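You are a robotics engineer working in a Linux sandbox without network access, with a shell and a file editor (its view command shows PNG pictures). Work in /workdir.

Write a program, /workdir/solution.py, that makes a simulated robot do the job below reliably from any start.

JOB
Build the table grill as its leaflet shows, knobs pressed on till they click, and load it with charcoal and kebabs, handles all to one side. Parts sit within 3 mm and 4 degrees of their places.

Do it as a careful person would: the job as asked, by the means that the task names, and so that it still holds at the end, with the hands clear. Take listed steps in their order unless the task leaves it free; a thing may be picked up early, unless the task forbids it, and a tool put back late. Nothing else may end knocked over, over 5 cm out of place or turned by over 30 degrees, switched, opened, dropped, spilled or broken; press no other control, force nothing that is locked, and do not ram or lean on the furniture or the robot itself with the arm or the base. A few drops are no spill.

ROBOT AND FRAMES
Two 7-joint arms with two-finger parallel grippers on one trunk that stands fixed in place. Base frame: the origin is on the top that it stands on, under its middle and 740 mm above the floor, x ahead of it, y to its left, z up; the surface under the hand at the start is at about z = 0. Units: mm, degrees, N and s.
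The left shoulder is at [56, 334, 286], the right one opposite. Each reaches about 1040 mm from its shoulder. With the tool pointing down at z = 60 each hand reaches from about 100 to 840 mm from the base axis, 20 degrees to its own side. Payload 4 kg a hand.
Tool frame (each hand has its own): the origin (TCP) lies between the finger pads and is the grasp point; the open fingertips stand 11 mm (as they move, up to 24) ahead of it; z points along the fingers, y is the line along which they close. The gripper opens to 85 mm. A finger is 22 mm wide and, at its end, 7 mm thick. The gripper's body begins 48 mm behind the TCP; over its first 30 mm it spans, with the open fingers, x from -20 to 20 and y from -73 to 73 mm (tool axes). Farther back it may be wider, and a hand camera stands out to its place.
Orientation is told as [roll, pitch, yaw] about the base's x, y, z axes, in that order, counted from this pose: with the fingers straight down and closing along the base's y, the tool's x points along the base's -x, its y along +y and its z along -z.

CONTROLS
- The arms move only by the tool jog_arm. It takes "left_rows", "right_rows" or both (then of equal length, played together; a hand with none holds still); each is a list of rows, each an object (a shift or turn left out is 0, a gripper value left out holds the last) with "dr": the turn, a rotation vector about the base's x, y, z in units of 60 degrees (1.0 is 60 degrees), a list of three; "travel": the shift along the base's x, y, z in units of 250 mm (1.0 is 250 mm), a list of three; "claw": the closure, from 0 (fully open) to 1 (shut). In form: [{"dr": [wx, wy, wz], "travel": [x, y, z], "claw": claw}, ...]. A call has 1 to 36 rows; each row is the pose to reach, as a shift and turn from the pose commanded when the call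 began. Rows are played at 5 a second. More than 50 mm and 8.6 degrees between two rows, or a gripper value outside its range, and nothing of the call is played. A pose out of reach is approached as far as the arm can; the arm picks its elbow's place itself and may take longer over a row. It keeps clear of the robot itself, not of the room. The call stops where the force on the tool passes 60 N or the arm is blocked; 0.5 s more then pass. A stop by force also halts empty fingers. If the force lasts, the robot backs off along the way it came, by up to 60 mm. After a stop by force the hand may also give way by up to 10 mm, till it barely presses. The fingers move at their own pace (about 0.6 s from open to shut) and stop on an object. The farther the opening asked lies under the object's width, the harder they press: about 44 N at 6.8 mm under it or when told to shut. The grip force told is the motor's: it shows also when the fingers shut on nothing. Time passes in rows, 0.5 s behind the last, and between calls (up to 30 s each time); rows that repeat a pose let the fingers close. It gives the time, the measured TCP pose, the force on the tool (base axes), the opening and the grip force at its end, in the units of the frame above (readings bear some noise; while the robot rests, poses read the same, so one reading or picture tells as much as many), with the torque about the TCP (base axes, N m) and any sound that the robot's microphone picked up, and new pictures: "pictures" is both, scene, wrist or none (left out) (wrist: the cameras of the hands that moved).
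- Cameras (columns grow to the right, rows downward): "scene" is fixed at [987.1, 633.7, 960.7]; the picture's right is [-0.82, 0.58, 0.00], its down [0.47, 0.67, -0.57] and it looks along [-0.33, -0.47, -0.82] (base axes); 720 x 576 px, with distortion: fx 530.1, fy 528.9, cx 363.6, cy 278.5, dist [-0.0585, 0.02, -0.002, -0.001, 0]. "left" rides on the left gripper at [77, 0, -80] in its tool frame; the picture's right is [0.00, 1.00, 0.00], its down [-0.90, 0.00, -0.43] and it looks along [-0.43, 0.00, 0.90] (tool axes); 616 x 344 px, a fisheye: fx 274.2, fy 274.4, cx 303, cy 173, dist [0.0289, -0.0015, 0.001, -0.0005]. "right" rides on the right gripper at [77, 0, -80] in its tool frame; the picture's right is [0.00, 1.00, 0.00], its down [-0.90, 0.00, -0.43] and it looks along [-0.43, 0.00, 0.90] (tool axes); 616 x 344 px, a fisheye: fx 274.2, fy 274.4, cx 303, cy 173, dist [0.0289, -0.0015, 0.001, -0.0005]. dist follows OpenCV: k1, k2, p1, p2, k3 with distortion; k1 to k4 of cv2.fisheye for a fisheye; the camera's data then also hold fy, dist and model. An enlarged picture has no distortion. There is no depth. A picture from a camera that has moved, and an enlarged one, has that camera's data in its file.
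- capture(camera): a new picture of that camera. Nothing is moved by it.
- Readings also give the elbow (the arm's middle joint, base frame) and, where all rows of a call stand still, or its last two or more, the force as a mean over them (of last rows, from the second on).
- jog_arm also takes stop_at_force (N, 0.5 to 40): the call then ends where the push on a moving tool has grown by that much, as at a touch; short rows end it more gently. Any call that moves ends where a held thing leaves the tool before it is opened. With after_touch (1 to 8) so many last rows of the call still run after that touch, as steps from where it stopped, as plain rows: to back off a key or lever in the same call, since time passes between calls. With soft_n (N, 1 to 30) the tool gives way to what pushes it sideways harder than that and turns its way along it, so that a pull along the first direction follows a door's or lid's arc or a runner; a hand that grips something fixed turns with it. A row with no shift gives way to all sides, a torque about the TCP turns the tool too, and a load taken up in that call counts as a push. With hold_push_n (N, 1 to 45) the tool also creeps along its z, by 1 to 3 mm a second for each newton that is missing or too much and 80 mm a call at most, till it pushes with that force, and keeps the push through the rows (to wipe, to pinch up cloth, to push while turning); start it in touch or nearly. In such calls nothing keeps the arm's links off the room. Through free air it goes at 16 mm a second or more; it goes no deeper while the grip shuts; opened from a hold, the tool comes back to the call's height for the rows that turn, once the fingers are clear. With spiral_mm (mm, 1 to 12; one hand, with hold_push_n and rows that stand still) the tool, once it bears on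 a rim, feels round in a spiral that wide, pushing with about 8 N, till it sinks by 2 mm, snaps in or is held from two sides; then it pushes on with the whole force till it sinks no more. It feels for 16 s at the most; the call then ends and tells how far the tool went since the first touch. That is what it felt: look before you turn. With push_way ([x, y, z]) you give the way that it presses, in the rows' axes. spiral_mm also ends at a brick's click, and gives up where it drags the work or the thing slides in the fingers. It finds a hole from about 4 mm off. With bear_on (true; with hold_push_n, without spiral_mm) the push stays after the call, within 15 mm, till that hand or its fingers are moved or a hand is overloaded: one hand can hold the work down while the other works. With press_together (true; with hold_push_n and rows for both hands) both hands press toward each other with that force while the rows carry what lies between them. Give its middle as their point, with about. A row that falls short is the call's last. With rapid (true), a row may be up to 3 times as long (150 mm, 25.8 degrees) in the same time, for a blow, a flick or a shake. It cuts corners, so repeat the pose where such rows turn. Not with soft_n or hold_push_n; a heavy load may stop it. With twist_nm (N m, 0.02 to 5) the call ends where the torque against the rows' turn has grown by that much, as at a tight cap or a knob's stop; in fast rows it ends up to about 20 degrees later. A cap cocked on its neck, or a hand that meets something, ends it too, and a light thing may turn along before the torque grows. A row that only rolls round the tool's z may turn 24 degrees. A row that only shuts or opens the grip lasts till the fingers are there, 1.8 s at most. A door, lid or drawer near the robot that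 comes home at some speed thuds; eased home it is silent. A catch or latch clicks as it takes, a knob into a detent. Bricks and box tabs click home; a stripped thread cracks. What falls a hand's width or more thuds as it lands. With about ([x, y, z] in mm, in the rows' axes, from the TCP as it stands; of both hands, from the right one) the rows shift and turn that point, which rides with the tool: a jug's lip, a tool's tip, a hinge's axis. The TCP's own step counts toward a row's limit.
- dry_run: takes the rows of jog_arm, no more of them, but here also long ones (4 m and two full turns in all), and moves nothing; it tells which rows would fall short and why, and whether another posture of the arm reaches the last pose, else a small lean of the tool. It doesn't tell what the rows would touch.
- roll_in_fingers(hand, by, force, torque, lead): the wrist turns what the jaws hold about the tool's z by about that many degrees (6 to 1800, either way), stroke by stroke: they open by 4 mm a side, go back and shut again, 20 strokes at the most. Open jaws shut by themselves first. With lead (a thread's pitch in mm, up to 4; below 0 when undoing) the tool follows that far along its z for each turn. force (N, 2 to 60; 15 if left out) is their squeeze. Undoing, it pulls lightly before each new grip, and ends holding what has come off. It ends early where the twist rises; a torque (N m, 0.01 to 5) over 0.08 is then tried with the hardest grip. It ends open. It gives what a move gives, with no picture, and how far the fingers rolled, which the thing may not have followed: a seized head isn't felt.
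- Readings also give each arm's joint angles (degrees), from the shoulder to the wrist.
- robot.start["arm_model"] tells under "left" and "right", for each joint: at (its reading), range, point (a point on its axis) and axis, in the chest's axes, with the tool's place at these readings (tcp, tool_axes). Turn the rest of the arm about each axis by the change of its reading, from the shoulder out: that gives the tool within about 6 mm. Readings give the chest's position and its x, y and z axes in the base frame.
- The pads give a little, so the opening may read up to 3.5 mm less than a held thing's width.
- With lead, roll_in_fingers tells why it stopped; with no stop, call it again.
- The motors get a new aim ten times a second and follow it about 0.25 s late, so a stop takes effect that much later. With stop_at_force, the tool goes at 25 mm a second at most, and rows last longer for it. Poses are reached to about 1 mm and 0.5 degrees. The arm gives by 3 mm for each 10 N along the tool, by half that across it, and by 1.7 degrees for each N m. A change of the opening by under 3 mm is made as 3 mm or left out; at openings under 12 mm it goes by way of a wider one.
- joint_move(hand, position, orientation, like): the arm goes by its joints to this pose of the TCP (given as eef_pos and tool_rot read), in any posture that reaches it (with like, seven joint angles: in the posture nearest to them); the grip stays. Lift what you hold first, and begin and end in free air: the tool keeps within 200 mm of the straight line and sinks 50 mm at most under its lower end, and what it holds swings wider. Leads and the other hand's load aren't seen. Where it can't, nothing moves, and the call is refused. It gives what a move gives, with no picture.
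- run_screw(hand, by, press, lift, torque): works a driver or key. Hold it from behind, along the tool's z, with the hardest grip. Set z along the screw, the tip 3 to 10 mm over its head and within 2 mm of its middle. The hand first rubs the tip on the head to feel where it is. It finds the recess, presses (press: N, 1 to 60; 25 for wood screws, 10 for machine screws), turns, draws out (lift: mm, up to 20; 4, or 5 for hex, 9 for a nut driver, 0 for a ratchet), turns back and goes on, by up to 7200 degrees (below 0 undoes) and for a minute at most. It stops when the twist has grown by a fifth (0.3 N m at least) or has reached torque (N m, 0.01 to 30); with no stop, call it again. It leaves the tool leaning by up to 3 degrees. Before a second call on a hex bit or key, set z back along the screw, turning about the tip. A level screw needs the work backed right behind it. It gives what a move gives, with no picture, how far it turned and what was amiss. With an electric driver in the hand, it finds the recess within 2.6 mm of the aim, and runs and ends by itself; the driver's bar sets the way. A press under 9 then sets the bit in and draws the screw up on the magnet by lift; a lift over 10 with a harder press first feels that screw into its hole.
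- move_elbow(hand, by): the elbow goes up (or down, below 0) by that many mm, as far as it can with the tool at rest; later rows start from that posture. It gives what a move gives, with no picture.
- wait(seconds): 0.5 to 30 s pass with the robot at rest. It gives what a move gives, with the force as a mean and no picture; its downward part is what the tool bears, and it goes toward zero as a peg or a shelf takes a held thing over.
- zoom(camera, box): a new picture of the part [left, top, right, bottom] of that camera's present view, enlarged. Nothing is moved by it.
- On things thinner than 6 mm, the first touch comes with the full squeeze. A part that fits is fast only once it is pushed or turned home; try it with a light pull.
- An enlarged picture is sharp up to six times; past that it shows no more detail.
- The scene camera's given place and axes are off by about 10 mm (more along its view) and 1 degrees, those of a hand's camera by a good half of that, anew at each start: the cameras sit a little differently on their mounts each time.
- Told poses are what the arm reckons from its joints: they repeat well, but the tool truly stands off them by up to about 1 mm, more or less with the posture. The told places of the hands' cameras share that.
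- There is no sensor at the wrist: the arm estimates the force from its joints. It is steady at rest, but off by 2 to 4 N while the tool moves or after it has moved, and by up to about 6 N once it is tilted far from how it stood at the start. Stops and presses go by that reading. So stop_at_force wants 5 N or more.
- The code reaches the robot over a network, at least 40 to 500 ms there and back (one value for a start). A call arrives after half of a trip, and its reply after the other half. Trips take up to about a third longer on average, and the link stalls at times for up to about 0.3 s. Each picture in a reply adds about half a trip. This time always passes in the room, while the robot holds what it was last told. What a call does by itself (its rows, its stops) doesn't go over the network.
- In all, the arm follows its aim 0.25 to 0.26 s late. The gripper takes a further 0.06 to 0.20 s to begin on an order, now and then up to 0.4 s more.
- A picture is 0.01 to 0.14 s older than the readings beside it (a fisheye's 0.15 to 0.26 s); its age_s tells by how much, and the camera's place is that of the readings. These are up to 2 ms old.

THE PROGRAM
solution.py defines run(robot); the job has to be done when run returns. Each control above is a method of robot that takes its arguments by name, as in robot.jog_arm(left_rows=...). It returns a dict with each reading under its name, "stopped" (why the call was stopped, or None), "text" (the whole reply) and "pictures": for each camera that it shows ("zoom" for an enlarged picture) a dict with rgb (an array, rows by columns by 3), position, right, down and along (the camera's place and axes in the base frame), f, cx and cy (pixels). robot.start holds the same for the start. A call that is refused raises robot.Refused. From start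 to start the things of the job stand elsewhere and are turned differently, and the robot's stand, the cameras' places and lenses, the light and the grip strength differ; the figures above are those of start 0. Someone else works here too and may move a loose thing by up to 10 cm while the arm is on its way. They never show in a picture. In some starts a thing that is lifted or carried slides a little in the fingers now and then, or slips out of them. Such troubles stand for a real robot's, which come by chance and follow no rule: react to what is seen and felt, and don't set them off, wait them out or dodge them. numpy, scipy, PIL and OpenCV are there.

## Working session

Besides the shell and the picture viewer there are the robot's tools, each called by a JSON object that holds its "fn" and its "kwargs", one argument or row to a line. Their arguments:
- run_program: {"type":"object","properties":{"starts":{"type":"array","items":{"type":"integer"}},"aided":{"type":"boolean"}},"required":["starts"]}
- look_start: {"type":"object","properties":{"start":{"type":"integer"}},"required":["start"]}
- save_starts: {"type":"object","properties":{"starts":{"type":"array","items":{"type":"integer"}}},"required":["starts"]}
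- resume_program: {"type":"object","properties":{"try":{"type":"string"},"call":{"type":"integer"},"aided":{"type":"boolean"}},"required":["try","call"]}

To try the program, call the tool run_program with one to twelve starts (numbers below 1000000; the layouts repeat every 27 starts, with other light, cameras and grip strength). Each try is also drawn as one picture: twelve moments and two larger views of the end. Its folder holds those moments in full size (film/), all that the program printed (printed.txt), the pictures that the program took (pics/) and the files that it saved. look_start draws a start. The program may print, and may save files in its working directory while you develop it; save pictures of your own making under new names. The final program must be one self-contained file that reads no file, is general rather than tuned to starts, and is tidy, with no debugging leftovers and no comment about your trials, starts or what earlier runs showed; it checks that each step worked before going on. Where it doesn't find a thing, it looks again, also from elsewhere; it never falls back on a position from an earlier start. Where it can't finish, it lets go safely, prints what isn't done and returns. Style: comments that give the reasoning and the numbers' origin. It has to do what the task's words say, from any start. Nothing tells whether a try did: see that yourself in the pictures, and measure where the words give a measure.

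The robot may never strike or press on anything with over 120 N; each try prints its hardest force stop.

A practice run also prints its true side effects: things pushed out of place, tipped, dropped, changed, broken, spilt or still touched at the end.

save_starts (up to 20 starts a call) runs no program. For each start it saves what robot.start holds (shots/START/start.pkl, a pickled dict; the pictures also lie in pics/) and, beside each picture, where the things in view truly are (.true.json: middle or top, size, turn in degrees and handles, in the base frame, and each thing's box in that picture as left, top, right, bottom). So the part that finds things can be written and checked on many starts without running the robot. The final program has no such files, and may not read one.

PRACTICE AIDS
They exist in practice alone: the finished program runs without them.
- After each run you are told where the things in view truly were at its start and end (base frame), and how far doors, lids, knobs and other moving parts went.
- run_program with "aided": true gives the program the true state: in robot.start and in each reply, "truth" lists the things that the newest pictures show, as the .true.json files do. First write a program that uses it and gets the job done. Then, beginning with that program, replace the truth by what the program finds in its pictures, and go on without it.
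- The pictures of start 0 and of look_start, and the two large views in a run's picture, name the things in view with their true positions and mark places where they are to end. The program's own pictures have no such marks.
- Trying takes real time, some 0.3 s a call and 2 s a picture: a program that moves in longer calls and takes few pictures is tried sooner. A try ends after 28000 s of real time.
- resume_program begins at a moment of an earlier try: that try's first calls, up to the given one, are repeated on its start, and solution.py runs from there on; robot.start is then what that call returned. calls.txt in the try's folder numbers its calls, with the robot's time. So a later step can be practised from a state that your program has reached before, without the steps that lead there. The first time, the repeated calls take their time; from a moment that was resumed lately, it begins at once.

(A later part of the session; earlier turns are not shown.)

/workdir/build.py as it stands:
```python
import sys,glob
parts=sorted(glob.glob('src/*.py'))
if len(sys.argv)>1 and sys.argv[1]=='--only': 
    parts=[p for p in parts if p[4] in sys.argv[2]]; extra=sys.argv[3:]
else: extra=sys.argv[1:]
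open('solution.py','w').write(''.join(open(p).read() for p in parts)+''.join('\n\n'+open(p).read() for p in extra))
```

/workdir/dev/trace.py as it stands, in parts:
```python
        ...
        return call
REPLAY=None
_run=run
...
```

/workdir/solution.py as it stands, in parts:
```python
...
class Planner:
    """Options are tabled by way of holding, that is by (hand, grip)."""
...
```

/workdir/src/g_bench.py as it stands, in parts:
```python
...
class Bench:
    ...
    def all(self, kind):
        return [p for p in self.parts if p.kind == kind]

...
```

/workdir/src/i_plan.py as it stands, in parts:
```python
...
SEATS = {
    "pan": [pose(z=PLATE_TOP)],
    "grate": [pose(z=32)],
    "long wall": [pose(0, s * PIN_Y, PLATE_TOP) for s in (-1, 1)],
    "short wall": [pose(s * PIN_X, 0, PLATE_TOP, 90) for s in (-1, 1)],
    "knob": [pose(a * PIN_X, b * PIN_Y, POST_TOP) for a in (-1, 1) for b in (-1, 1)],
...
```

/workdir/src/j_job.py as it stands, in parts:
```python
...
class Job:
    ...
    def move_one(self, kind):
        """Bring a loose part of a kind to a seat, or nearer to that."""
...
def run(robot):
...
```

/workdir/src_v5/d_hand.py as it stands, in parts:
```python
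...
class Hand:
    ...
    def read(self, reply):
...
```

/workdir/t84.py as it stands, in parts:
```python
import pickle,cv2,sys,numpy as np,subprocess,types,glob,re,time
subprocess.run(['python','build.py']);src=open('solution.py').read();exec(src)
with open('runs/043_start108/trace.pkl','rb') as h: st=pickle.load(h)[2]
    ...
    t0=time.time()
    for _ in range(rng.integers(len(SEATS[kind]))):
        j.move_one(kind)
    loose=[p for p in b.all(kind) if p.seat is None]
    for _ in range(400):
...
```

```bash
cd /workdir; for s in 4 19; do echo == $s; sed -n '/PICK/,$p' runs/047_start$s/dev.log | grep -v "suggest" | cut -c1-150 | head -50; done
```

```text
== 4
 56 PICK pan right [760.0 -193.1 0.0 | -82.5 0.0] lean 6 / 6 w 1.6 cpu 37
 58    locate 1.7 [-1.4 -0.5 -0.1] 0.70/147 across 0.83
 59    play r [9.0]   err [0.4 -0.1 0.2] F [-1.5 -2.1 2.4] M [2.6 -2.0 0.6] gap 21.6 G 0
 60    locate 1.3 [1.2 0.0 -0.1] 0.95/120 across 0.88
 61    play r {}   err [0.3 -0.4 0.6] F [-2.9 -2.9 4.7] M [3.7 -4.2 -0.1] gap 2.9 G 33
 61    picked; moved [-0.2 -0.5 0.0 0.0 0.0 -0.2] 0.95/120
 61    down at [755.2 -166.4 0.0 | -104.5 0.0]
 62       ~ steel ash pan [755.0 -168.0 67.0 75.0 1.0]
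 63       ~ steel ash pan [756.0 -167.0 10.0 76.0 0.0]
 63    play r [9.0]   err [0.8 0.6 1.5] F [-1.6 -1.3 3.4] M [2.0 1.1 1.0] gap 2.9 G 33
 65 PICK pan right [755.2 -166.4 0.0 | 75.5 0.0] lean 6 / 6 w 1.6 cpu 38
 67    locate 1.5 [0.1 -1.2 0.1] 0.85/117 across 1.00
 68    play r [9.0]   err [-0.4 0.3 -0.4] F [-0.2 -1.3 -1.0] M [0.9 -2.3 -1.2] gap 22.1 G 0
 69    locate 0.2 [0.0 -0.1 -0.0] 0.85/97 across 1.00
 70    play r {}   err [0.2 -0.0 0.5] F [0.0 -1.4 -0.8] M [1.9 -1.6 -1.9] gap 2.9 G 34
 70    picked; moved [0.2 -1.3 0.0 0.0 0.0 0.1] 0.85/97
 70    to [0.0 0.0 18.0 | 0.0 0.0]
 71       ~ steel ash pan [550.0 76.0 141.0 85.0 1.0]
 73    measure in hand [-0.3 -0.4 0.1 0.7 -0.2 -0.0] F [] frame [-0.5 0.0 0.0 -0.0] 0.93/99 0.89/237 1.00/117 0.90/575 
 74       ~ steel ash pan [551.0 76.0 137.0 84.0 0.0]
 75       ~ steel ash pan [551.0 76.0 28.0 84.0 0.0]
 75    play r [9.0]   err [0.1 0.8 1.4] F [-0.9 -0.7 -0.1] M [-0.9 -0.5 -1.0] gap 3.1 G 33
 79    measure SEATED [0.5 0.0 0.2 -0.2 0.1 -0.1] TRUE [0.0 0.0 0.0] (meas [0.5 0.1 0.2]) tilt 0 frame [-0.2 0.3 0.1 -0.0] 1.00/115 0.89/406 1.00/136 
== 19
 52 PICK pan right [774.4 -239.3 0.0 | -90.9 0.0] lean 12 / 12 w 1.6 cpu 36
 54    locate 7.4 [1.2 6.8 0.2] 0.79/129 across 0.76
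 55    locate 0.2 [-0.1 0.1 -0.0] 0.78/129 across 0.76
 56    play r [9.0]   err [0.1 -0.5 0.6] F [-0.5 -0.6 1.6] M [1.6 -0.3 1.9] gap 22.1 G 0
 57    locate 0.8 [-0.4 -0.4 0.1] 0.82/121 across 0.83
 58    play r {}   err [0.1 -0.6 1.0] F [-0.2 -0.7 3.7] M [0.5 2.0 0.3] gap 2.6 G 30
 58    picked; moved [0.6 6.5 0.0 0.0 0.0 0.3] 0.82/121
 58    down at [765.0 -197.4 0.0 | -89.8 0.0]
 59       ~ steel ash pan [766.0 -198.0 66.0 90.0 2.0]
 60       ~ steel ash pan [767.0 -197.0 10.0 90.0 0.0]
 60    play r [9.0]   err [0.6 -0.0 2.0] F [-0.9 0.0 3.0] M [1.9 1.5 0.7] gap 2.6 G 30
 62 PICK pan right [765.0 -197.4 0.0 | 90.2 0.0] lean 24 / 24 w 1.6 cpu 37
 64    locate 1.2 [0.2 -1.0 -0.1] 0.91/108 across 1.00
 65    play r [9.0]   err [-0.5 1.0 -0.5] F [0.2 -1.2 1.4] M [4.0 0.5 1.2] gap 22.1 G 0
 66    locate 0.4 [-0.3 -0.2 -0.0] 0.93/99 across 1.00
 67    play r {}   err [0.0 0.3 0.4] F [0.6 -1.5 1.1] M [4.6 0.9 0.5] gap 2.6 G 30
 67    picked; moved [-0.0 -1.3 0.0 0.0 0.0 -0.1] 0.93/99
 67    to [0.0 0.0 18.0 | 180.0 0.0]
 68       ~ steel ash pan [734.0 -193.0 10.0 92.0 0.0]
 68    play r {} stop=stopped in row 5 (right hand): the held thing left the tool; the comma  err [180.5 -247.6 29.2] F [0.2 1.0 0.6] M [1.5 1.7 -0.3]
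 68 TROUBLE in drive the right arm was stopped in row 5 (right hand): the held thing left the tool; the commanded pose is now the m 0.93/99 1.00
 90 frame again [0.0 0.0 0.0 0.0 0.0 -0.0] 0.85
100 inspect True pan [732.3 -194.5 0.0 | 91.6 0.0] -> [733.2 -193.6 -1.1 | 92.0 0.2] 0.89/144 1.00/144 0.80/144 across 0.93 tone 0.91 merit 734 clear 
100 PICK pan right [733.2 -193.6 -1.1 | 92.0 0.2] lean 0 / 0 w 1.6 cpu 56
102    locate 2.1 [-0.8 -0.7 -0.5] 0.94/106 across 1.00
103    play r [9.0]   err [-0.2 0.1 -0.1] F [0.9 -0.6 -1.6] M [0.1 1.3 0.3] gap 21.4 G 0
104    locate 0.4 [-0.2 -0.1 -0.1] 0.99/73 across 1.00
105    play r {}   err [-0.3 0.2 0.3] F [0.5 -0.7 -1.6] M [0.3 1.1 0.8] gap 2.6 G 31
105    picked; moved [-1.0 -0.8 0.0 -0.0 -0.0 -0.6] 0.99/73
105    to [0.0 0.0 18.0 | 0.0 0.0]
106       ~ steel ash pan [481.0 76.0 138.0 76.0 4.0]
108    measure in hand [-1.9 0.1 0.5 0.2 3.5 0.1] F [] frame [-0.1 -0.2 0.1 0.0] 0.79/80 0.97/324 0.99/108 0.95/550 
109       ~ steel ash pan [482.0 75.0 137.0 76.0 1.0]
110       ~ steel ash pan [481.0 75.0 28.0 76.0 0.0]
110    play r [9.0]   err [-0.2 -0.9 0.7] F [0.2 -0.3 -0.8] M [-0.7 3.0 -0.3] gap 2.6 G 31
114    measure SEATED [-0.5 0.5 -0.9 0.1 0.2 0.1] TRUE [0.0 0.0 0.0] (meas [-0.4 0.5 -0.9]) tilt 0 frame [0.3 0.9 0.3 -0.0] 0.90/107 0.84/407 1.00/102
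```

```bash
cd /workdir; cat > dev/high.py <<'E'
# ---- development only: forces the high kebab grip on the last kebab ----
_pi=Planner.__init__
def _init(s,bench,kind):
    _pi(s,bench,kind)
    if kind=='kebab' and REC.n>356: s.ways=[w for w in s.ways if w[1].doubt>=4]
    elif kind=='kebab' and REC.n<350: s.ways=[w for w in s.ways if w[1].doubt<2]
Planner.__init__=_init
E
python build.py dev/log.py dev/high.py dev/trace.py && sed -i "s#^REPLAY=None#REPLAY=('/workdir/runs/046_start121/trace.pkl',355)#" solution.py
```

```text
(no output)
```

{"fn": "resume_program", "kwargs": {
  "try": "046_start121",
  "call": 355,
  "aided": true
}}

```text
start 121: the program ran to its end; ended at 915 s after 41 calls; force stops 0; side effects: none; picture: runs/048_start121/film.png
truly, at the start (base frame, mm): black grill frame middle [534.0, 80.0, 60.0], turned 96.0 degrees; steel ash pan middle [727.0, -232.0, 10.0], turned 101.0 degrees; iron coal grate middle [443.0, 372.0, 13.0], turned 81.0 degrees; long grill wall middle [487.0, -251.0, 55.0], turned 112.0 degrees; short grill wall middle [565.0, -219.0, 55.0], turned 112.0 degrees; long grill wall middle [448.0, -267.0, 55.0], turned 112.0 degrees; short grill wall middle [526.0, -235.0, 55.0], turned 112.0 degrees; charcoal briquette middle [797.0, -3.0, 14.0], turned 98.0 degrees; charcoal briquette middle [720.0, 7.0, 14.0], turned 76.0 degrees; charcoal briquette middle [820.0, 210.0, 14.0], turned -169.0 degrees; charcoal briquette middle [776.0, 88.0, 14.0], turned 77.0 degrees; charcoal briquette middle [744.0, 163.0, 14.0], turned -80.0 degrees; seekh kebab middle [685.0, 296.0, 16.0], turned 90.0 degrees; seekh kebab middle [685.0, 352.0, 16.0], turned 90.0 degrees; seekh kebab middle [685.0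, 408.0, 16.0], turned 90.0 degrees; seekh kebab middle [685.0, 464.0, 16.0], turned 90.0 degrees
truly, at the end (base frame, mm): black grill frame middle [534.0, 80.0, 60.0], turned 96.0 degrees; steel ash pan middle [534.0, 81.0, 28.0], turned 96.0 degrees; iron coal grate middle [534.0, 80.0, 45.0], turned 96.0 degrees; long grill wall middle [469.0, 74.0, 63.0], turned -84.0 degrees; short grill wall middle [546.0, -44.0, 63.0], turned -174.0 degrees; long grill wall middle [599.0, 87.0, 63.0], turned 96.0 degrees; short grill wall middle [522.0, 205.0, 63.0], turned 6.0 degrees; charcoal briquette middle [531.0, 122.0, 56.0], turned 96.0 degrees; charcoal briquette middle [539.0, 38.0, 56.0], turned -84.0 degrees; charcoal briquette middle [534.0, 80.0, 56.0], turned 96.0 degrees; charcoal briquette middle [525.0, 164.0, 56.0], turned -84.0 degrees; charcoal briquette middle [542.0, -3.0, 56.0], turned -84.0 degrees; seekh kebab middle [557.0, 59.0, 98.0], turned 96.0 degrees; seekh kebab middle [552.0, 108.0, 98.0], turned 96.0 degrees; seekh kebab middle [546.0, 157.0, 98.0], turned 95.0 degrees; seekh kebab middle [562.0, 9.0, 98.0], turned 96.0 degrees
Trouble: a kebab isn't where it was
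The grill is built and loaded.
real 278 s, cpu 162 s, 396 calls
```

```bash
cd /workdir; sed -n '/^355/,$p' runs/048_start121/dev.log | cut -c1-170; grep -n -i "kebab" runs/048_start121/*.txt | grep -v printed | head -5 | cut -c1-300
```

```text
355    measure SEATED [1.0 0.7 0.9 -0.1 0.2 0.0] TRUE [1.5 -0.9 0.0] (meas [0.7 -1.1 0.8]) tilt 0 frame [-0.7 -0.1 0.1 0.0] 0.96/133 0.94/80 1.00/24 0.98/173 0.88/292 1.0
355 PICK kebab left [646.6 326.6 5.4 | 1.0 0.5] lean 6 / 6 w 14 cpu 153
357    locate 1.0 [-0.9 -0.1 -0.1] 0.99/147 across 0.97
358    play l [9.0]   err [-0.4 -0.1 0.3] F [-0.2 -0.6 -0.1] M [1.9 -0.3 0.1] gap 19.7 G 0
359    locate 0.4 [-0.3 -0.1 0.1] 1.00/90 across 1.00
360    play l {}   err [-0.6 -0.3 0.4] F [0.5 -0.4 -0.9] M [1.4 -2.4 1.5] gap 13.3 G 21
360    picked; moved [-1.3 -0.2 -0.0 0.0 -0.0 -0.1] 1.00/90
360    to [25.0 0.0 86.0 | -90.0 0.0]
361       ~ seekh kebab [551.0 107.0 151.0 96.0 0.0]
363    measure in hand [-0.8 0.4 1.1 -0.0 1.1 -0.3] F [] frame [0.1 0.0 -0.1 0.0] 0.92/65 1.00/86 0.97/34 0.96/116 0.87/282 1.00/49 0.99/68 1.00/33 0.00/0 
364       ~ seekh kebab [552.0 108.0 148.0 96.0 0.0]
365       ~ seekh kebab [552.0 108.0 99.0 96.0 1.0]
365    play l [9.0]   err [-0.0 0.5 0.4] F [0.4 -1.0 0.5] M [1.4 -0.3 1.6] gap 13.3 G 21
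369    measure SEATED [0.9 0.8 1.0 0.0 0.0 0.1] TRUE [1.0 -1.3 0.0] (meas [0.9 -0.9 1.0]) tilt 0 frame [-0.3 0.0 -0.0 0.0] 0.99/155 1.00/93 0.97/60 1.00/4 0.97/173 0.86/2
369 PICK kebab left [665.6 295.1 4.0 | -0.1 0.0] lean 12 / 12 w 14 cpu 155
371    locate 1.5 [-1.5 0.2 -0.0] 0.98/139 across 1.00
372    play l [9.0]   err [-0.6 0.2 -0.1] F [0.3 -0.5 0.8] M [0.6 -0.2 3.2] gap 19.7 G 0
373    locate 1.1 [1.0 -0.3 -0.0] 1.00/95 across 1.00
374    play l {}   err [1.2 -0.3 0.2] F [-0.1 -1.1 -0.3] M [2.5 -0.6 0.9] gap 13.3 G 20
374    picked; moved [-0.5 -0.1 0.0 0.0 0.0 -0.0] 1.00/95
374    to [-25.0 0.0 86.0 | -90.0 0.0]
375       ~ seekh kebab [556.0 58.0 152.0 96.0 0.0]
377    measure in hand [-1.7 0.1 0.6 -0.2 0.4 -0.0] F [] frame [0.9 0.3 -0.3 -0.1] 0.88/76 0.98/82 1.00/33 0.96/138 0.87/276 0.99/68 0.96/76 1.00/33 
378       ~ seekh kebab [556.0 59.0 148.0 96.0 1.0]
379       ~ seekh kebab [557.0 59.0 99.0 96.0 1.0]
379    play l [9.0]   err [-0.2 0.1 0.6] F [1.0 0.2 0.0] M [-0.1 -0.5 2.9] gap 13.3 G 20
383    measure SEATED [0.5 0.8 1.0 0.1 0.2 0.0] TRUE [1.7 -1.2 0.0] (meas [0.8 -0.5 1.0]) tilt 0 frame [-0.4 -0.5 0.4 0.0] 0.99/139 0.99/88 0.98/50 0.97/174 0.86/271 1.00
393    measure REVIEW [0.9 1.1 1.6 0.1 0.3 -0.1] TRUE [1.7 -1.2 0.0] (meas [1.1 -0.9 1.5]) tilt 0 frame [-0.0 0.2 -0.1 0.1] 0.98/176 0.92/334 0.82/91 0.97/91 1.00/33 1.00
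393    measure REVIEW [1.3 0.9 1.4 -0.3 0.3 -0.1] TRUE [1.5 -0.9 0.0] (meas [1.0 -1.4 1.3]) tilt 0 frame [-0.0 -0.0 -0.1 -0.0] 0.99/175 0.92/334 0.82/91 0.96/91 1.00/33 1
393    measure REVIEW [0.8 0.3 1.5 -0.3 0.3 -0.6] TRUE [0.3 -0.5 0.0] (meas [0.1 -0.9 1.4]) tilt 0 frame [0.0 0.0 0.1 0.0] 0.99/181 0.91/334 0.82/91 0.97/91 1.00/33 1.00/
393    measure REVIEW [1.1 1.0 1.6 0.1 0.3 -0.1] TRUE [1.0 -1.3 0.0] (meas [1.0 -1.1 1.5]) tilt 0 frame [0.0 0.0 -0.0 -0.0] 0.98/176 0.91/334 0.82/92 0.97/91 1.00/33 1.00
```

View /workdir/runs/048_start121/film.png

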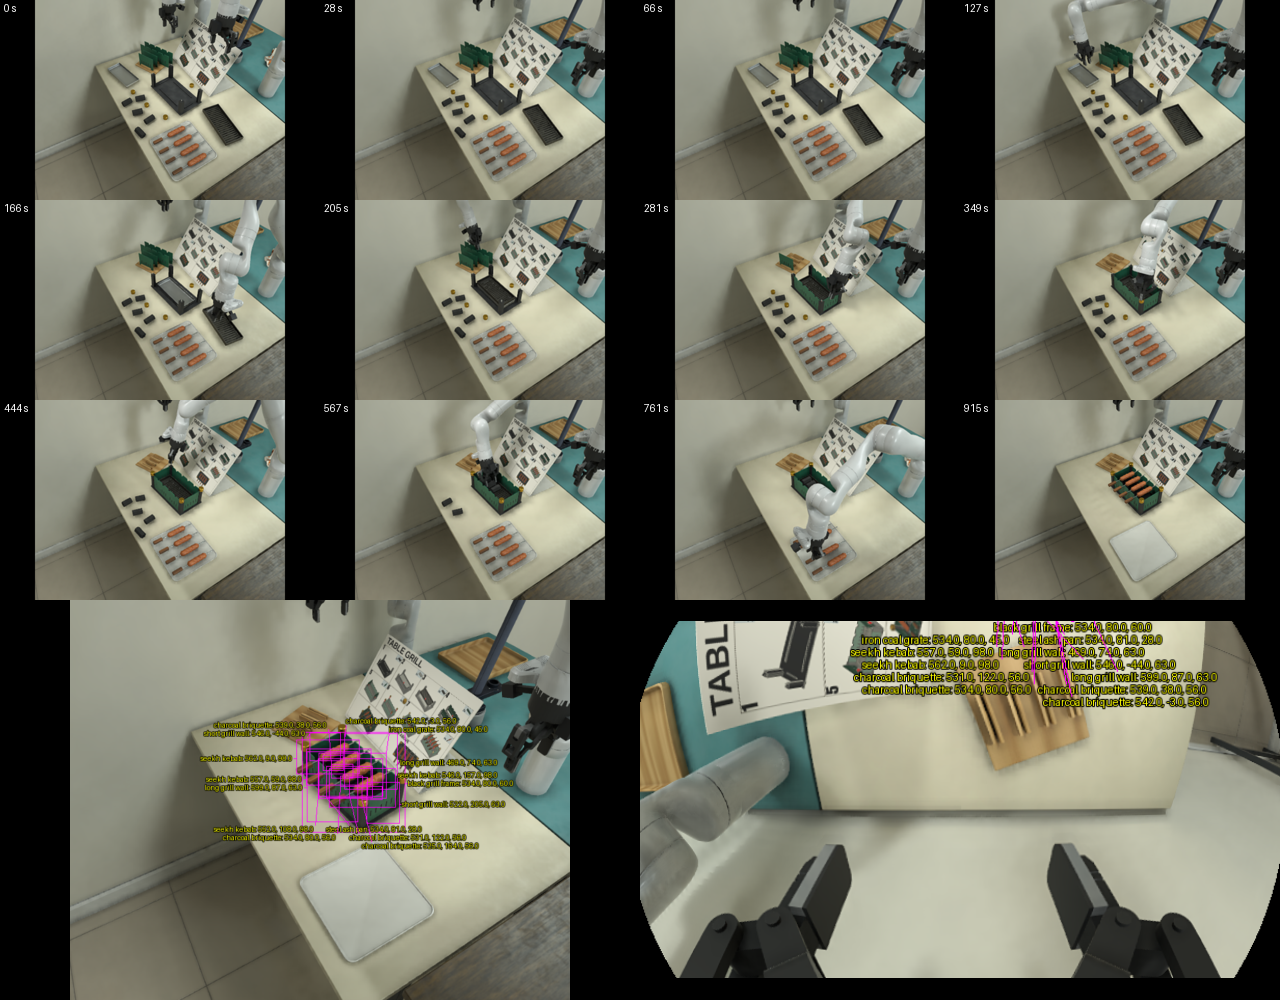

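```bash
cd /workdir; python - <<'E'
s=open('t84.py').read()
s=s.replace("""    for _ in range(rng.integers(len(SEATS[kind]))):
        j.move_one(kind)
""","""    ps=list(rng.permutation(b.all(kind)));ss=[SEATS[kind][i] for i in rng.permutation(len(ps))]
    for p,s in zip(ps[1:],ss): p.pose,p.seat=F@s,s
""").replace("subprocess.run(['python','build.py']);","")
open('t86.py','w').write(s)
E
python build.py; (timeout 330 python t86.py knob 108 999 2 > /tmp/k0.txt 2>&1 &) ; timeout 330 python t86.py briquette 108 999 3 > /tmp/b0.txt 2>&1; sleep 2; grep -c ok /tmp/k0.txt /tmp/b0.txt;  grep "FAIL\|T " /tmp/k0.txt /tmp/b0.txt
```

```text
/tmp/k0.txt:108
/tmp/b0.txt:88
/tmp/b0.txt:16 layout 8 gap 60.0 frame [ 84. -29.] ok   | o50/1T o72/0 42s
/tmp/b0.txt:17 layout 10 gap 3.9 frame [-27.  40.] ok   | o50/1T o72/0 40s
/tmp/b0.txt:43 layout 8 gap 60.0 frame [87. 16.] ok   | o50/1T o72/0 28s
/tmp/b0.txt:50 layout 24 gap 60.0 frame [34.  4.] ok   | o50/1T o72/0 46s
/tmp/b0.txt:65 layout 14 gap 60.0 frame [  4. -56.] ok   | o50/1T o72/0 36s
/tmp/b0.txt:77 layout 24 gap 60.0 frame [86. 33.] ok   | o50/1T o72/0 42s
```

```bash
cd /workdir; cat src/a_geometry.py src/b_vision.py
```

```text
"""Builds the table grill in the order of its leaflet, and loads it.

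The ash pan goes on the frame and the grate into the pan; the long walls and the
short walls slide into the posts' slots; a knob is pressed on each pin till it
clicks; five briquettes go on the grate, and four kebabs into the long walls'
notches, with their handles to one side.

There is no depth, so each thing is found by fitting the edges of a model of it to
pictures from several sides, after the cameras have been calibrated on the frame.
A part is measured again before it is gripped, in the hand over its seat, and in
its seat. When anything isn't as expected, the hands put back what they hold, the
table is looked over anew, and the work goes on from what is seen then.
"""
import copy
import functools
import itertools

import cv2
import numpy as np
from scipy.ndimage import map_coordinates
from scipy.spatial import ConvexHull
from scipy.spatial.transform import Rotation

# ----------------------------------------------------------------------------
# Poses are 4 x 4 matrices; lengths are in mm and angles in degrees.
# ----------------------------------------------------------------------------
UP, LEVEL = np.array([0.0, 0.0, 1.0]), np.array([1.0, 1.0, 0.0])


def pose(x=0.0, y=0.0, z=0.0, yaw=0.0):
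    c, s = np.cos(np.radians(yaw)), np.sin(np.radians(yaw))
    return np.array([[c, -s, 0, x], [s, c, 0, y], [0, 0, 1, z], [0, 0, 0, 1.0]])


def from_axes(axes, origin=(0, 0, 0)):
    T = np.eye(4)
    T[:3, :3], T[:3, 3] = axes, origin
    return T


def twist(v):
    """The pose of a shift v[:3] and a rotation vector v[3:]."""
    return from_axes(cv2.Rodrigues(np.radians(np.array(v[3:6], float)))[0], v[:3])


def turn(x=0.0, y=0.0, z=0.0):
    return twist([0, 0, 0, x, y, z])


inverse = np.linalg.inv  # a mere transpose would let rounding errors grow with each update


def apply(T, points):
    return np.asarray(points, float) @ T[:3, :3].T + T[:3, 3]


def shifted(T, by):
    return pose(*by) @ T


def rotation_vector(R):
    return Rotation.from_matrix(R[:3, :3]).as_rotvec(degrees=True)


def yaw_of(T):
    return np.degrees(np.arctan2(T[1, 0], T[0, 0]))


def tilt_of(T):
    """How far a pose's z axis is from the vertical, either way up."""
    return np.degrees(np.arccos(np.clip(abs(T[2, 2]), 0, 1)))


def wrap(angle, period=360.0):
    return (angle + period / 2) % period - period / 2


def unit(v):
    return v / np.maximum(np.linalg.norm(v, axis=-1, keepdims=True), 1e-9)


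def difference(A, B):
    """The twist, in A's own axes, that leads from pose A to pose B."""
    D = inverse(A) @ B
    return np.r_[D[:3, 3], rotation_vector(D)]


def apart(A, B):
    """Distance and angle between two poses."""
    return np.linalg.norm(A[:3, 3] - B[:3, 3]), np.linalg.norm(rotation_vector(A @ inverse(B)))


# ----------------------------------------------------------------------------
# Shapes are unions of convex solids, each given by its corner points.
# ----------------------------------------------------------------------------
def box(xs, ys, zs):
    return np.array(list(itertools.product(xs, ys, zs)), float)


def lathe(profile, centre=(0, 0), sides=24):
    """A solid of revolution about z, from (radius, z) pairs."""
    a = np.linspace(0, 2 * np.pi, sides, endpoint=False)
    return np.array([(centre[0] + r * np.cos(t), centre[1] + r * np.sin(t), z)
                     for r, z in profile for t in a])


def bounding_box(corners):
    return box(*zip(corners.min(0), corners.max(0)))


class Solids:
    """Convex solids for line-of-sight and clearance tests. Each is a stack of
    half-spaces, with a ball round it that spares most points the full test."""

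    def __init__(self, parts=()):
        self.parts = list(parts)

    @staticmethod
    def of(solids):
        parts = []
        for corners in solids:
            middle = (corners.min(0) + corners.max(0)) / 2
            planes = np.unique(ConvexHull(corners).equations.round(6), axis=0)
            parts.append((planes, middle, np.linalg.norm(corners - middle, axis=1).max()))
        return Solids(parts)

    def at(self, T):
        back = inverse(T)
        return Solids((planes @ back, apply(T, middle), radius) for planes, middle, radius in self.parts)

    def grown(self, by):
        return Solids((planes - [0, 0, 0, by], middle, radius + 2 * by) for planes, middle, radius in self.parts)

    def __add__(self, other):
        return Solids(self.parts + other.parts)

    def hide(self, points, eye):
        """Which points have a solid between them and the eye."""
        hidden = np.zeros(len(points), bool)
        lengths, rays = np.linalg.norm(eye - points, axis=1), unit(eye - points)
        for planes, middle, radius in self.parts:
            away = eye - middle
            near = np.flatnonzero((rays @ away) ** 2 > away @ away - radius ** 2)
            if len(near):
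                height = points[near] @ planes[:, :3].T + planes[:, 3] + 0.02
                slope = rays[near] @ planes[:, :3].T
                t = -height / np.where(np.abs(slope) < 1e-9, 1e-9, slope)
                enter = np.where(slope < -1e-9, t, -np.inf).max(1)
                leave = np.where(slope >= -1e-9, t, np.inf).min(1)
                # A ray begins 0.3 mm off its point, so that a face doesn't hide its own edge.
                hidden[near] |= np.maximum(enter, 0.3) < np.minimum(leave, lengths[near])
        return hidden

    def distance(self, points, most=60.0):
        """A lower bound of each point's distance from the solids; negative inside."""
        best = np.full(len(points), most)
        low, high = points.min(0), points.max(0)
        for planes, middle, radius in self.parts:
            if np.linalg.norm(middle - np.clip(middle, low, high)) < radius + most:
                best = np.minimum(best, (planes[:, :3] @ points.T + planes[:, 3:]).max(0))
        return best


class Shape(Solids):
    """Solids with sample points along their edges, as a camera would see them. Marks
    are lines on a face, each given by its two ends and the face's normal."""

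    def __init__(self, solids, step=4.0, keep=None, marks=()):
        super().__init__(Solids.of(solids).parts)
        self.corners = np.vstack(solids)
        self.box = bounding_box(self.corners)
        self.middle = self.box.mean(0)
        boxes = [bounding_box(s) if len(s) > 8 else s for s in solids]  # for quick tests of clearance
        self.bulk, self.bulk_corners = Solids.of(boxes), np.vstack(boxes)
        rows = []
        for i, corners in enumerate(solids):
            edges = np.array(list(self._edge_samples(ConvexHull(corners), step)))
            others = Solids(self.parts[:i] + self.parts[i + 1:])
            rows.append(edges[others.distance(edges[:, 0]) > 0.05])  # seams don't show
        rows = np.vstack(rows)
        if keep is not None:
            rows = rows[keep(rows[:, 0], rows[:, 1])]
        # Facets of a round surface meet at under 20 degrees and show only in outline.
        self.creased = np.r_[np.sum(rows[:, 2] * rows[:, 3], 1) < np.cos(np.radians(20)), np.ones(len(marks), bool)]
        rows = np.array([*rows, *(((p + q) / 2, unit(q - p), normal, normal) for p, q, normal in marks)])
        self.points, self.tangents, self.face_a, self.face_b = rows.transpose(1, 0, 2)

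    @staticmethod
    def _edge_samples(hull, step):
        for a, neighbours in enumerate(hull.neighbors):
            for k, b in enumerate(neighbours):
                na, nb = hull.equations[a, :3], hull.equations[b, :3]
                if a < b and na @ nb < 0.9999:
                    p, q = hull.points[np.delete(hull.simplices[a], k)]
                    n = max(1, int(np.linalg.norm(q - p) / step))
                    for t in (np.arange(n) + 0.5) / n:
                        yield p + t * (q - p), unit(q - p), na, nb

    def above(self, height):
        """The same shape with only its edges above a height."""
        top, rows = copy.copy(self), self.points[:, 2] > height
        for name in ("points", "tangents", "face_a", "face_b", "creased"):
            setattr(top, name, getattr(self, name)[rows])
        return top

    def edges_from(self, eye):
        """Indices of the edge samples in view of the eye, and which of them are outline."""
        rays = eye - self.points
        a, b = np.sum(rays * self.face_a, 1) > 0, np.sum(rays * self.face_b, 1) > 0
        seen = np.flatnonzero((a != b) | (a & b & self.creased))
        seen = seen[~self.hide(self.points[seen], eye)]
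        return seen, (a != b)[seen]


# ----------------------------------------------------------------------------
# Pictures, and the fit of a shape's edges to them.
# ----------------------------------------------------------------------------
class Picture:
    """A picture, the camera that took it, and the robot's solids at that moment.

    A camera's frame has x to the right, y down and z along the view."""

    def __init__(self, data, camera, robot=Solids()):
        self.smooth = cv2.GaussianBlur(np.asarray(data["rgb"], np.float32), (0, 0), 0.8)
        self.size = np.array(self.smooth.shape[1::-1])
        self.focal = np.array([data["f"], data.get("fy", data["f"])])
        self.centre = np.array([data["cx"], data["cy"]])
        self.model, self.dist = data.get("model"), data.get("dist")
        self.told = from_axes(np.c_[data["right"], data["down"], data["along"]], data["position"])
        self.camera, self.robot = camera, robot

    @property
    def pose(self):
        return shifted(self.told @ self.camera.correction, self.camera.offset)

    def pixels(self, local):
        """Pixels of points given in the camera's frame (OpenCV's lens models)."""
        xy = local[..., :2] / np.maximum(local[..., 2:], 1e-3)
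        r2 = np.maximum(np.sum(xy * xy, -1, keepdims=True), 1e-12)
        k = self.dist
        if self.model == "fisheye":
            t = np.arctan(np.sqrt(r2))
            xy = xy * t * np.polyval([*k[::-1], 1], t * t) / np.sqrt(r2)
        elif self.model == "radial":
            r2 = np.minimum(r2, 4)
            xy = (xy * np.polyval([k[4], k[1], k[0], 1], r2) + r2 * [k[3], k[2]]
                  + 2 * xy * (xy @ [k[3], k[2]])[..., None])
        return self.centre + self.focal * xy

    def project(self, points):
        return self.pixels(apply(inverse(self.pose), points))

    def holds(self, pixels, margin=0):
        return np.all((pixels >= margin) & (pixels <= self.size - 1 - margin), -1)

    def sample(self, pixels, image=None):
        pixels = pixels.astype(np.float32)
        return cv2.remap(self.smooth if image is None else image, pixels[..., 0], pixels[..., 1],
                         cv2.INTER_LINEAR, borderMode=cv2.BORDER_REPLICATE)

    def edge_strength(self, pixels, normals, reach):
        """Colour change across each edge sample, from -reach to reach pixels.

        It is taken relative to the brightness there, so that it is alike in dim
        and bright light and on black parts."""
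        across = np.arange(-reach - 1, reach + 2)[None, :, None] * normals[:, None]
        along = normals[:, None, ::-1] * [1, -1]
        strip = sum(self.sample(pixels[:, None] + across + s * along) for s in (-2, 0, 2)) / 3
        change = np.sqrt(np.mean((strip[:, 2:] - strip[:, :-2]) ** 2, -1))
        return change / (np.maximum(strip[:, 2:], strip[:, :-2]).mean(-1) + 40)


class Sight:
    """One shape in one picture. place(x) is its pose in the camera's frame for the
    unknowns x; screens are solids in that frame which may hide it."""

    FAINT, CLEAR = 0.03, 0.14  # edge strengths: the picture's grain, and a sure edge

    def __init__(self, picture, shape, place, screens=Solids()):
        self.picture, self.shape, self.place, self.screens = picture, shape, place, screens

    def measure(self, x, sigma, most_reach):
        """Look across the edges as placed by x, as far as the spread sigma of x asks for."""
        picture, T = self.picture, self.place(x)
        seen, outline = self.shape.edges_from(inverse(T)[:3, 3])
        points = self.shape.points[seen]
        local = apply(T, points)
        pixels = picture.pixels(local)
        ahead = picture.pixels(apply(T, points + self.shape.tangents[seen])) - pixels
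        # An edge seen end-on has no direction in the picture.
        foreshortening = np.linalg.norm(ahead, axis=1) * np.abs(local[:, 2]) / picture.focal[0]
        ok = picture.holds(pixels, 4) & (local[:, 2] > 20) & (foreshortening > 0.15)
        ok &= ~self.screens.hide(local, np.zeros(3))
        self.index, self.outline, self.pixels = seen[ok], outline[ok], pixels[ok]
        if not ok.any():
            return False
        points, self.normals = points[ok], unit(ahead[ok])[:, ::-1] * [1, -1]
        # The shapes are good to about 0.5 mm, and an edge is found to about a pixel.
        self.tolerance = np.hypot(1.3, 0.5 * picture.focal[0] / local[ok, 2:])
        self.slopes = np.zeros((len(points), len(x)))
        for k in np.flatnonzero(sigma):
            moved = self.place(x + 0.01 * np.eye(len(x))[k])
            if not np.array_equal(moved, T):
                step = picture.pixels(apply(moved, points)) - self.pixels
                self.slopes[:, k] = np.sum(step * self.normals, 1) / 0.01
        spread = np.percentile(np.linalg.norm(self.slopes * sigma, axis=1), 80)
        self.reach, self.width = int(np.clip(2.5 * spread, 5, most_reach)), np.clip(spread / 5, 1.5, 8)
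        s = picture.edge_strength(self.pixels, self.normals, self.reach + 1)
        left, mid, right = s[:, :-2], s[:, 1:-1], s[:, 2:]
        # Peaks of the strength, placed between pixels by a parabola. A faint peak
        # beside a strong one is mostly the ringing of the camera's sharpening.
        beside = cv2.dilate(s, np.ones((1, 9), np.uint8))[:, 1:-1]
        peak = (mid >= left) & (mid > right) & (mid > 0.25 * beside)
        self.peaks = peak * np.clip((mid - self.FAINT) / (self.CLEAR - self.FAINT), 0, 1) ** 0.5
        self.offsets = np.arange(-self.reach, self.reach + 1) + np.clip(
            0.5 * (right - left) / np.maximum(2 * mid - left - right, 1e-6), -0.5, 0.5)
        return True

    def score(self, steps):
        """How many samples would lie on a peak, for each of many steps of the unknowns."""
        o = np.arange(-self.reach, self.reach + 1)
        near = np.exp(-0.5 * ((o[:, None] - o[None]) / self.width) ** 2).astype(np.float32)
        table = np.minimum(self.peaks.astype(np.float32) @ near, 1)
        table = np.pad(table - table.mean(1, keepdims=True), ((0, 0), (1, 1)))
        columns = (np.clip(np.rint(some @ self.slopes.T) + self.reach + 1, 0, table.shape[1] - 1)
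                   for some in np.array_split(steps, 10))  # in lots, to spare memory
        return np.concatenate([table[np.arange(len(table)), c.astype(int)].sum(1) for c in columns])

    def match(self, step, width):
        """Each sample's offset to the peaks near it after a step, and the weight of that."""
        miss = self.offsets - (self.slopes @ step)[:, None]
        near = self.peaks * np.exp(-0.5 * (miss / width) ** 2)
        total = near.sum(1)
        return (near * miss).sum(1) / (total + 1e-9), np.minimum(total, 1)


class Unknowns:
    """Pose corrections that are fitted together. Each is a twist with a prior spread."""

    def __init__(self):
        self.sigma = []

    def add(self, shift, angle):
        part = slice(len(self.sigma), len(self.sigma) + 6)
        self.sigma += [*np.broadcast_to(shift, 3), *np.broadcast_to(angle, 3)]
        return lambda x: twist(x[part])


class Fit:
    """The unknowns x, each with a prior spread sigma about 0, that lay the sights' edges
    on the pictures. A random search over the prior comes first, so that a parallel edge
    near by doesn't trap the least squares that follow."""

    def __init__(self, sights, sigma, tries=1500):
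        sigma = np.array(sigma, float)
        self.x, self.support, self.count = np.zeros(len(sigma)), 0.0, 0
        self.prior = np.diag(np.maximum(sigma, 1e-6) ** -2)
        self.sights = [s for s in sights if s.measure(self.x, sigma, 60)]
        if not self.sights:
            return
        self.x = self._search(sigma, tries)
        for width in (2.0, 1.2):
            self.sights = [s for s in sights if s.measure(self.x, sigma, 6)]
            step = self._settle(0 * self.x, self.sights, width)[1]
            self.x = self.x + step
        for sight in self.sights:
            sight.hits = sight.match(step, sight.tolerance)[1] > 0.25
        self.count = sum(s.outline.sum() for s in self.sights)
        self.support = self.support_of(self.sights)

    def support_of(self, sights):
        """The share of these sights' outline samples that lie on an edge. It is near 1 for a
        thing that is there, less where it blends in, and chance edges give up to about 0.4."""
        hits = [s.hits[s.outline] for s in sights if s in self.sights]
        return sum(h.sum() for h in hits) / max(sum(map(len, hits)), 1)

    def merit(self):
        """The samples that lie on an edge, less those that don't; it tells rival poses apart."""
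        return sum(2 * s.hits.sum() - len(s.hits) for s in self.sights)

    def support_across(self):
        """The same for the edges that run across a shape. They alone tell where it is lengthwise."""
        hits = [s.hits[np.abs(s.shape.tangents[s.index, 0]) < 0.5] for s in self.sights]
        return (sum(h.sum() for h in hits) + 3) / (sum(map(len, hits)) + 3)  # a few prove nothing

    def _search(self, sigma, tries):
        rng = np.random.default_rng(0)
        steps = rng.normal(size=(tries, len(sigma))) * sigma * rng.uniform(0.2, 1.2, (tries, 1))
        steps[0] = 0
        scores = {sight: sight.score(steps) for sight in self.sights}

        def best(sights, count, *more):
            starts = [*steps[np.argsort(-sum(scores[s] for s in sights))[:count]], *more]
            return max((self._settle(step, sights) for step in starts), key=lambda result: result[0])

        # One random step seldom suits all pictures and bodies at once. So each body in
        # each picture also finds its own best step, and these are weighed together.
        groups, H, g = {}, self.prior, 0.0
        for sight in self.sights:
            groups.setdefault((sight.picture, sight.slopes.any(0).tobytes()), []).append(sight)
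        for group in groups.values():
            _, step, weights = best(group, 4)
            H, g = H + weights, g + weights @ step
        return best(self.sights, 5, np.linalg.solve(H, g))[1]

    def _settle(self, step, sights, first_width=None):
        """Least squares on ever nearer peaks. Gives a score, the step, and the weights behind it."""
        for shrink in (1.5, 1, 1, 0.7, 0.5, 0.35, 0.25, 0.25):
            H, g, score = 0 * self.prior, -self.prior @ (self.x + step), 0.0
            for sight in sights:
                width = max(1.0, (first_width or sight.width) * shrink)
                miss, weight = sight.match(step, width)
                # Neighbouring samples err alike, so each counts as good to 2 widths only.
                H += sight.slopes.T @ (sight.slopes * weight[:, None]) / (2 * width) ** 2
                g += sight.slopes.T @ (weight * miss) / (2 * width) ** 2
                score += weight.sum()
            step = step + np.linalg.solve(H + self.prior, g)
        return score, step, H


class Camera:
    """One of the robot's cameras, with what its told pose is off by: a correction in
    its own frame, and the offset of the arm that carries it."""

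    def __init__(self, robot, name):
        self.robot, self.name = robot, name
        self.correction, self.offset = np.eye(4), np.zeros(3)
        self.mount = None  # its told pose in the tool's frame, if it rides on a hand
        self.lens = Picture(robot.start["pictures"][name], self)

    def take(self, told, points=None):
        """The whole view, or an enlargement of the points if they are in it."""
        if points is not None:
            local = apply(inverse(told @ self.correction), points)
            pixels = self.lens.pixels(local)
            low = np.clip(pixels.min(0) - 8, 0, self.lens.size)
            high = np.clip(pixels.max(0) + 8, 0, self.lens.size)
            if (high - low).min() > 8:
                reply = self.robot.zoom(camera=self.name, box=[*map(float, low), *map(float, high)])
                return Picture(reply["pictures"]["zoom"], self)
        return Picture(self.robot.capture(camera=self.name)["pictures"][self.name], self)
```

```bash
cd /workdir; cat src/e_calibrate.py src/f_search.py
```

```text
# ----------------------------------------------------------------------------
# Calibration. The cameras sit up to about 10 mm and 1 degree off their told
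# places, and the walls have only 1 mm of play in their slots.
# ----------------------------------------------------------------------------
OPEN_PADS = Shape(pads(FULL_GAP), 1.5)


def seen_by(picture, shape, place, screens=Solids(), camera_error=lambda x: np.eye(4)):
    """The sight of a shape whose pose in the room is place(x)."""
    view = inverse(picture.pose)
    return Sight(picture, shape, lambda x: inverse(camera_error(x)) @ view @ place(x),
                 (picture.robot + screens).at(view))


def pad_sight(picture, camera_error):
    view = inverse(picture.camera.mount @ picture.camera.correction)
    return Sight(picture, OPEN_PADS, lambda x: inverse(camera_error(x)) @ view)


def align_with_pads(camera, pictures):
    """Find roughly where a hand's camera sits, by the open pads. They alone stay sharp in
    the mean of pictures from several places. Along its view it may be far off."""
    mean, found = copy.copy(pictures[0]), []
    mean.smooth = np.mean([p.smooth for p in pictures], 0)
    for along in range(-35, 36, 5):
        camera.correction, unknowns = pose(z=along), Unknowns()
        mount = unknowns.add((6, 6, 3), 0)
        fit = Fit([pad_sight(mean, mount)], unknowns.sigma)
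        found.append((fit.support * fit.count, camera.correction @ mount(fit.x)))
    camera.correction = max(found, key=lambda f: f[0])[1]


def calibrate_hand(camera, of_pads, of_frame, frame):
    """Correct a hand camera's mount finely, and return the frame's pose as this hand sees it.

    The open pads tie the camera to the tool; the frame, which must come out the same
    from all sides, fixes its angles."""
    for spread in (1.0, 0.2):
        unknowns = Unknowns()
        mount = unknowns.add(2 * spread, 0.7 * spread)
        move = unknowns.add((7 * spread, 7 * spread, 0.5), (0, 0, 3 * spread))
        sights = [pad_sight(of_pads, mount)]
        for picture in of_frame:
            # The arm's own reckoning is off by a few tenths, differently in each posture.
            slack = unknowns.add(0.3, 0.05)
            sights.append(seen_by(picture, SHAPES["frame"], lambda x, T=frame: T @ move(x),
                                  camera_error=lambda x, s=slack: mount(x) @ s(x)))
        fit = Fit(sights, unknowns.sigma, 3000)
        camera.correction, frame = camera.correction @ mount(fit.x), frame @ move(fit.x)
    return frame, fit


def calibrate_scene(camera, pictures, frame):
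    """Correct the scene camera on the frame, in the whole view and then enlarged."""
    camera.correction = np.eye(4)
    for picture, spread in zip(pictures, (1.0, 0.15)):
        unknowns = Unknowns()
        # Turning about the frame, not the camera, keeps the frame still in the picture.
        error = unknowns.add(25 * spread, 0.8)
        fit = Fit([seen_by(picture, SHAPES["frame"], lambda x: frame @ error(x))], unknowns.sigma, 4000)
        camera.correction = inverse(picture.told) @ frame @ inverse(error(fit.x)) @ inverse(frame) @ picture.pose
    return fit


# ----------------------------------------------------------------------------
# Finding things. Pictures from several sides are laid onto a level plane; what
# lies at that height falls together, and the rest smears out.
# ----------------------------------------------------------------------------
REACHED_AREA = np.array([(110.0, -480.0), (930.0, 640.0)])  # all that the arms reach ahead


def ramp(value, zero, one):
    return np.clip((value - zero) / (one - zero), 0, 1)


def tones(picture, colours):
    """How much colours look like each material. They are taken relative to the table's,
    the commonest bright colour, which cancels exposure and colour cast. Each ramp lies
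    between a material's colour and the nearest other one."""
    if not hasattr(picture, "white"):
        spots = box(*(np.arange(a, b, 20) for a, b in REACHED_AREA.T), (0,))
        seen = picture.sample(picture.project(spots[in_view(picture, spots)])[None])[0]
        picture.white = np.median(seen[seen.mean(1) >= np.percentile(seen.mean(1), 60)], 0)
    r, g, b = np.moveaxis(colours / picture.white, -1, 0)
    light = (r + g + b) / 3
    red, yellow = (r - g) / (light + 0.1), (g - b) / (light + 0.1)
    neutral = ramp(np.abs(red), 0.14, 0.07) * ramp(yellow, 0.16, 0.08)
    return {"black": ramp(light, 0.72, 0.52) * neutral,
            "coal": ramp(light, 0.55, 0.38) * neutral,
            "steel": np.maximum(ramp(light, 0.9, 0.7), ramp(yellow, -0.02, -0.07)) * ramp(light, 0.3, 0.45) * neutral,
            "green": ramp(red, -0.06, -0.14) * ramp(yellow, 0.0, 0.06),
            "meat": ramp(red, 0.2, 0.33) * ramp(yellow, 0.45, 0.33),
            "brass": ramp(yellow, 0.22, 0.4)}


class Cover:
    """What makes the tone at a point no evidence: a thing before it, or one of that tone behind it."""

    def __init__(self, screens, alike):
        self.screens, self.alike = screens, alike

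    def hide(self, points, eye):
        return self.screens.hide(points, eye) | self.alike.hide(points + 150 * unit(points - eye), eye)


def in_view(picture, points, screens=Solids()):
    local = apply(inverse(picture.pose), points)
    # The fisheye's picture fades to black about 60 degrees off its axis.
    seen = picture.holds(picture.pixels(local), 2) & (unit(local)[:, 2] > np.cos(np.radians(58)))
    for solids in (picture.robot, screens):
        seen[seen] = ~solids.hide(points[seen], picture.pose[:3, 3])
    return seen


def tone_at(points, tone, pictures, cover):
    """The mean of a tone at some points, over the pictures that show them, and how many do."""
    total, views = np.zeros(len(points)), np.zeros(len(points))
    for picture in pictures:
        seen = in_view(picture, points, cover)
        columns, rows = np.rint(picture.project(points[seen])).astype(int).T
        total[seen] += tones(picture, picture.smooth[rows, columns])[tone]
        views += seen
    return total / np.maximum(views, 1), views


class TopView:
    """The mean tones and edge directions of some pictures on the plane at a height."""

    STEP = 2.0

    def __init__(self, pictures, cover, area, height, tone):
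        self.corner = area[0]
        xs, ys = (np.arange(a, b, self.STEP) for a, b in area.T)
        grid = np.stack(np.meshgrid(xs, ys, [height], indexing="ij"), -1)[:, :, 0]
        coarse = grid[1::3, 1::3]
        total, self.views = np.zeros(grid.shape, np.float32), np.zeros(grid.shape[:2], np.float32)
        for picture in pictures:
            seen = in_view(picture, coarse.reshape(-1, 3), cover).reshape(coarse.shape[:2])
            if seen.any():
                seen = cv2.resize(seen.astype(np.float32), self.views.shape[::-1]) > 0.99
                colours = picture.sample(picture.project(grid))
                level = np.log(colours + 40)
                gx, gy = np.gradient(level, axis=(0, 1))
                # Edge directions are doubled, so that both sides of a line add up.
                doubled = np.mean((gx + 1j * gy) ** 2, -1)
                edge = doubled / (np.abs(doubled) + 0.04 ** 2)
                total += seen[..., None] * np.dstack([tones(picture, colours)[tone], edge.real, edge.imag])
                self.views += seen
        total /= np.maximum(self.views, 1)[..., None]
        self.tone, self.edges = total[..., 0].copy(), total[..., 1] + 1j * total[..., 2]

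    def best_places(self, look, count):
        """The places, with yaw and score, where a look matches best."""
        best, yaws = np.zeros(self.views.shape, np.float32), np.zeros(self.views.shape)
        for yaw in look.yaws:
            score = look.score(self, yaw)
            yaws[score > best], best = yaw, np.maximum(best, score)
        peaks = np.argwhere((best == cv2.dilate(best, np.ones((9, 9), np.uint8))) & (best > 0.15))
        peaks = sorted(map(tuple, peaks), key=lambda p: -best[p])[:count]
        return [(*(self.corner + self.STEP * np.array(p)), yaws[p], best[p]) for p in peaks]


class Look:
    """How a part looks from above: a rectangle of one tone at some height, with edges
    along all its sides, and with other tones in a margin round it."""

    def __init__(self, tone, height, length, width, margin=8.0):
        self.tone, self.height, self.margin = tone, height, margin
        self.half = np.array([length, width]) / 2
        # From one yaw to the next, the rectangle's ends move by 5 mm.
        self.yaws = np.linspace(0, 180, int(np.pi * length / 10), endpoint=False)

    def score(self, view, yaw):
        def mean(layer, where):
            return cv2.filter2D(layer, -1, np.float32(where / where.sum()), borderType=cv2.BORDER_CONSTANT)

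        reach = int((np.linalg.norm(self.half) + self.margin) / view.STEP) + 3
        steps = np.arange(-reach, reach + 1) * view.STEP
        z = (steps[:, None] + 1j * steps) * np.exp(-1j * np.radians(yaw))
        past_end, past_side = np.abs(z.real) - self.half[0], np.abs(z.imag) - self.half[1]
        outside = np.maximum(past_end, past_side)
        tone = mean(view.tone, outside < 0)
        if self.margin:
            tone *= 1 - mean(view.tone, (outside > 3) & (outside < 3 + self.margin))
        across = np.float32((view.edges * np.exp(-2j * np.radians(yaw))).real)
        border = np.abs(outside) < 3
        sides = [mean(-across, border & (past_side > past_end) & (s * z.imag > 0)) for s in (-1, 1)]
        if self.half[1] > 5:  # a wall is too thin to show its ends
            sides += [mean(across, border & (past_side <= past_end) & (s * z.real > 0)) for s in (-1, 1)]
        edges = np.prod(np.maximum(sides, 0.02), 0) ** (1 / len(sides))
        return np.sqrt(np.maximum(tone, 0) * edges)


# The sizes are the models'; each height is that of what shows most from above.
LOOKS = {
    "frame": Look("black", PLATE_TOP, 274, 154),
    "pan": Look("steel", 19, 224, 96, margin=0),
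    "grate": Look("black", 24, 224, 96),
    "long wall": Look("green", 94, 235, 4),
    "short wall": Look("green", 96, 116, 4),
    "kebab": Look("meat", 17, 96, 23),
    "briquette": Look("coal", 20, 54, 30),
    "knob": Look("brass", 14, 22, 22),
}
```

```bash
cd /workdir; python build.py; python lint.py; rm -rf src_v6; cp -r src src_v6; cp solution.py final_v6.py; wc -l solution.py; awk 'length>120' solution.py | wc -l; grep -n "#.*\(start\|trial\|tried\|run \|runs\|seen in\|TODO\|debug\)" solution.py; grep -n "open(\|pickle\|truth\|imwrite" solution.py
```

```text
unused def run
2133 lines
2133 solution.py
0
```

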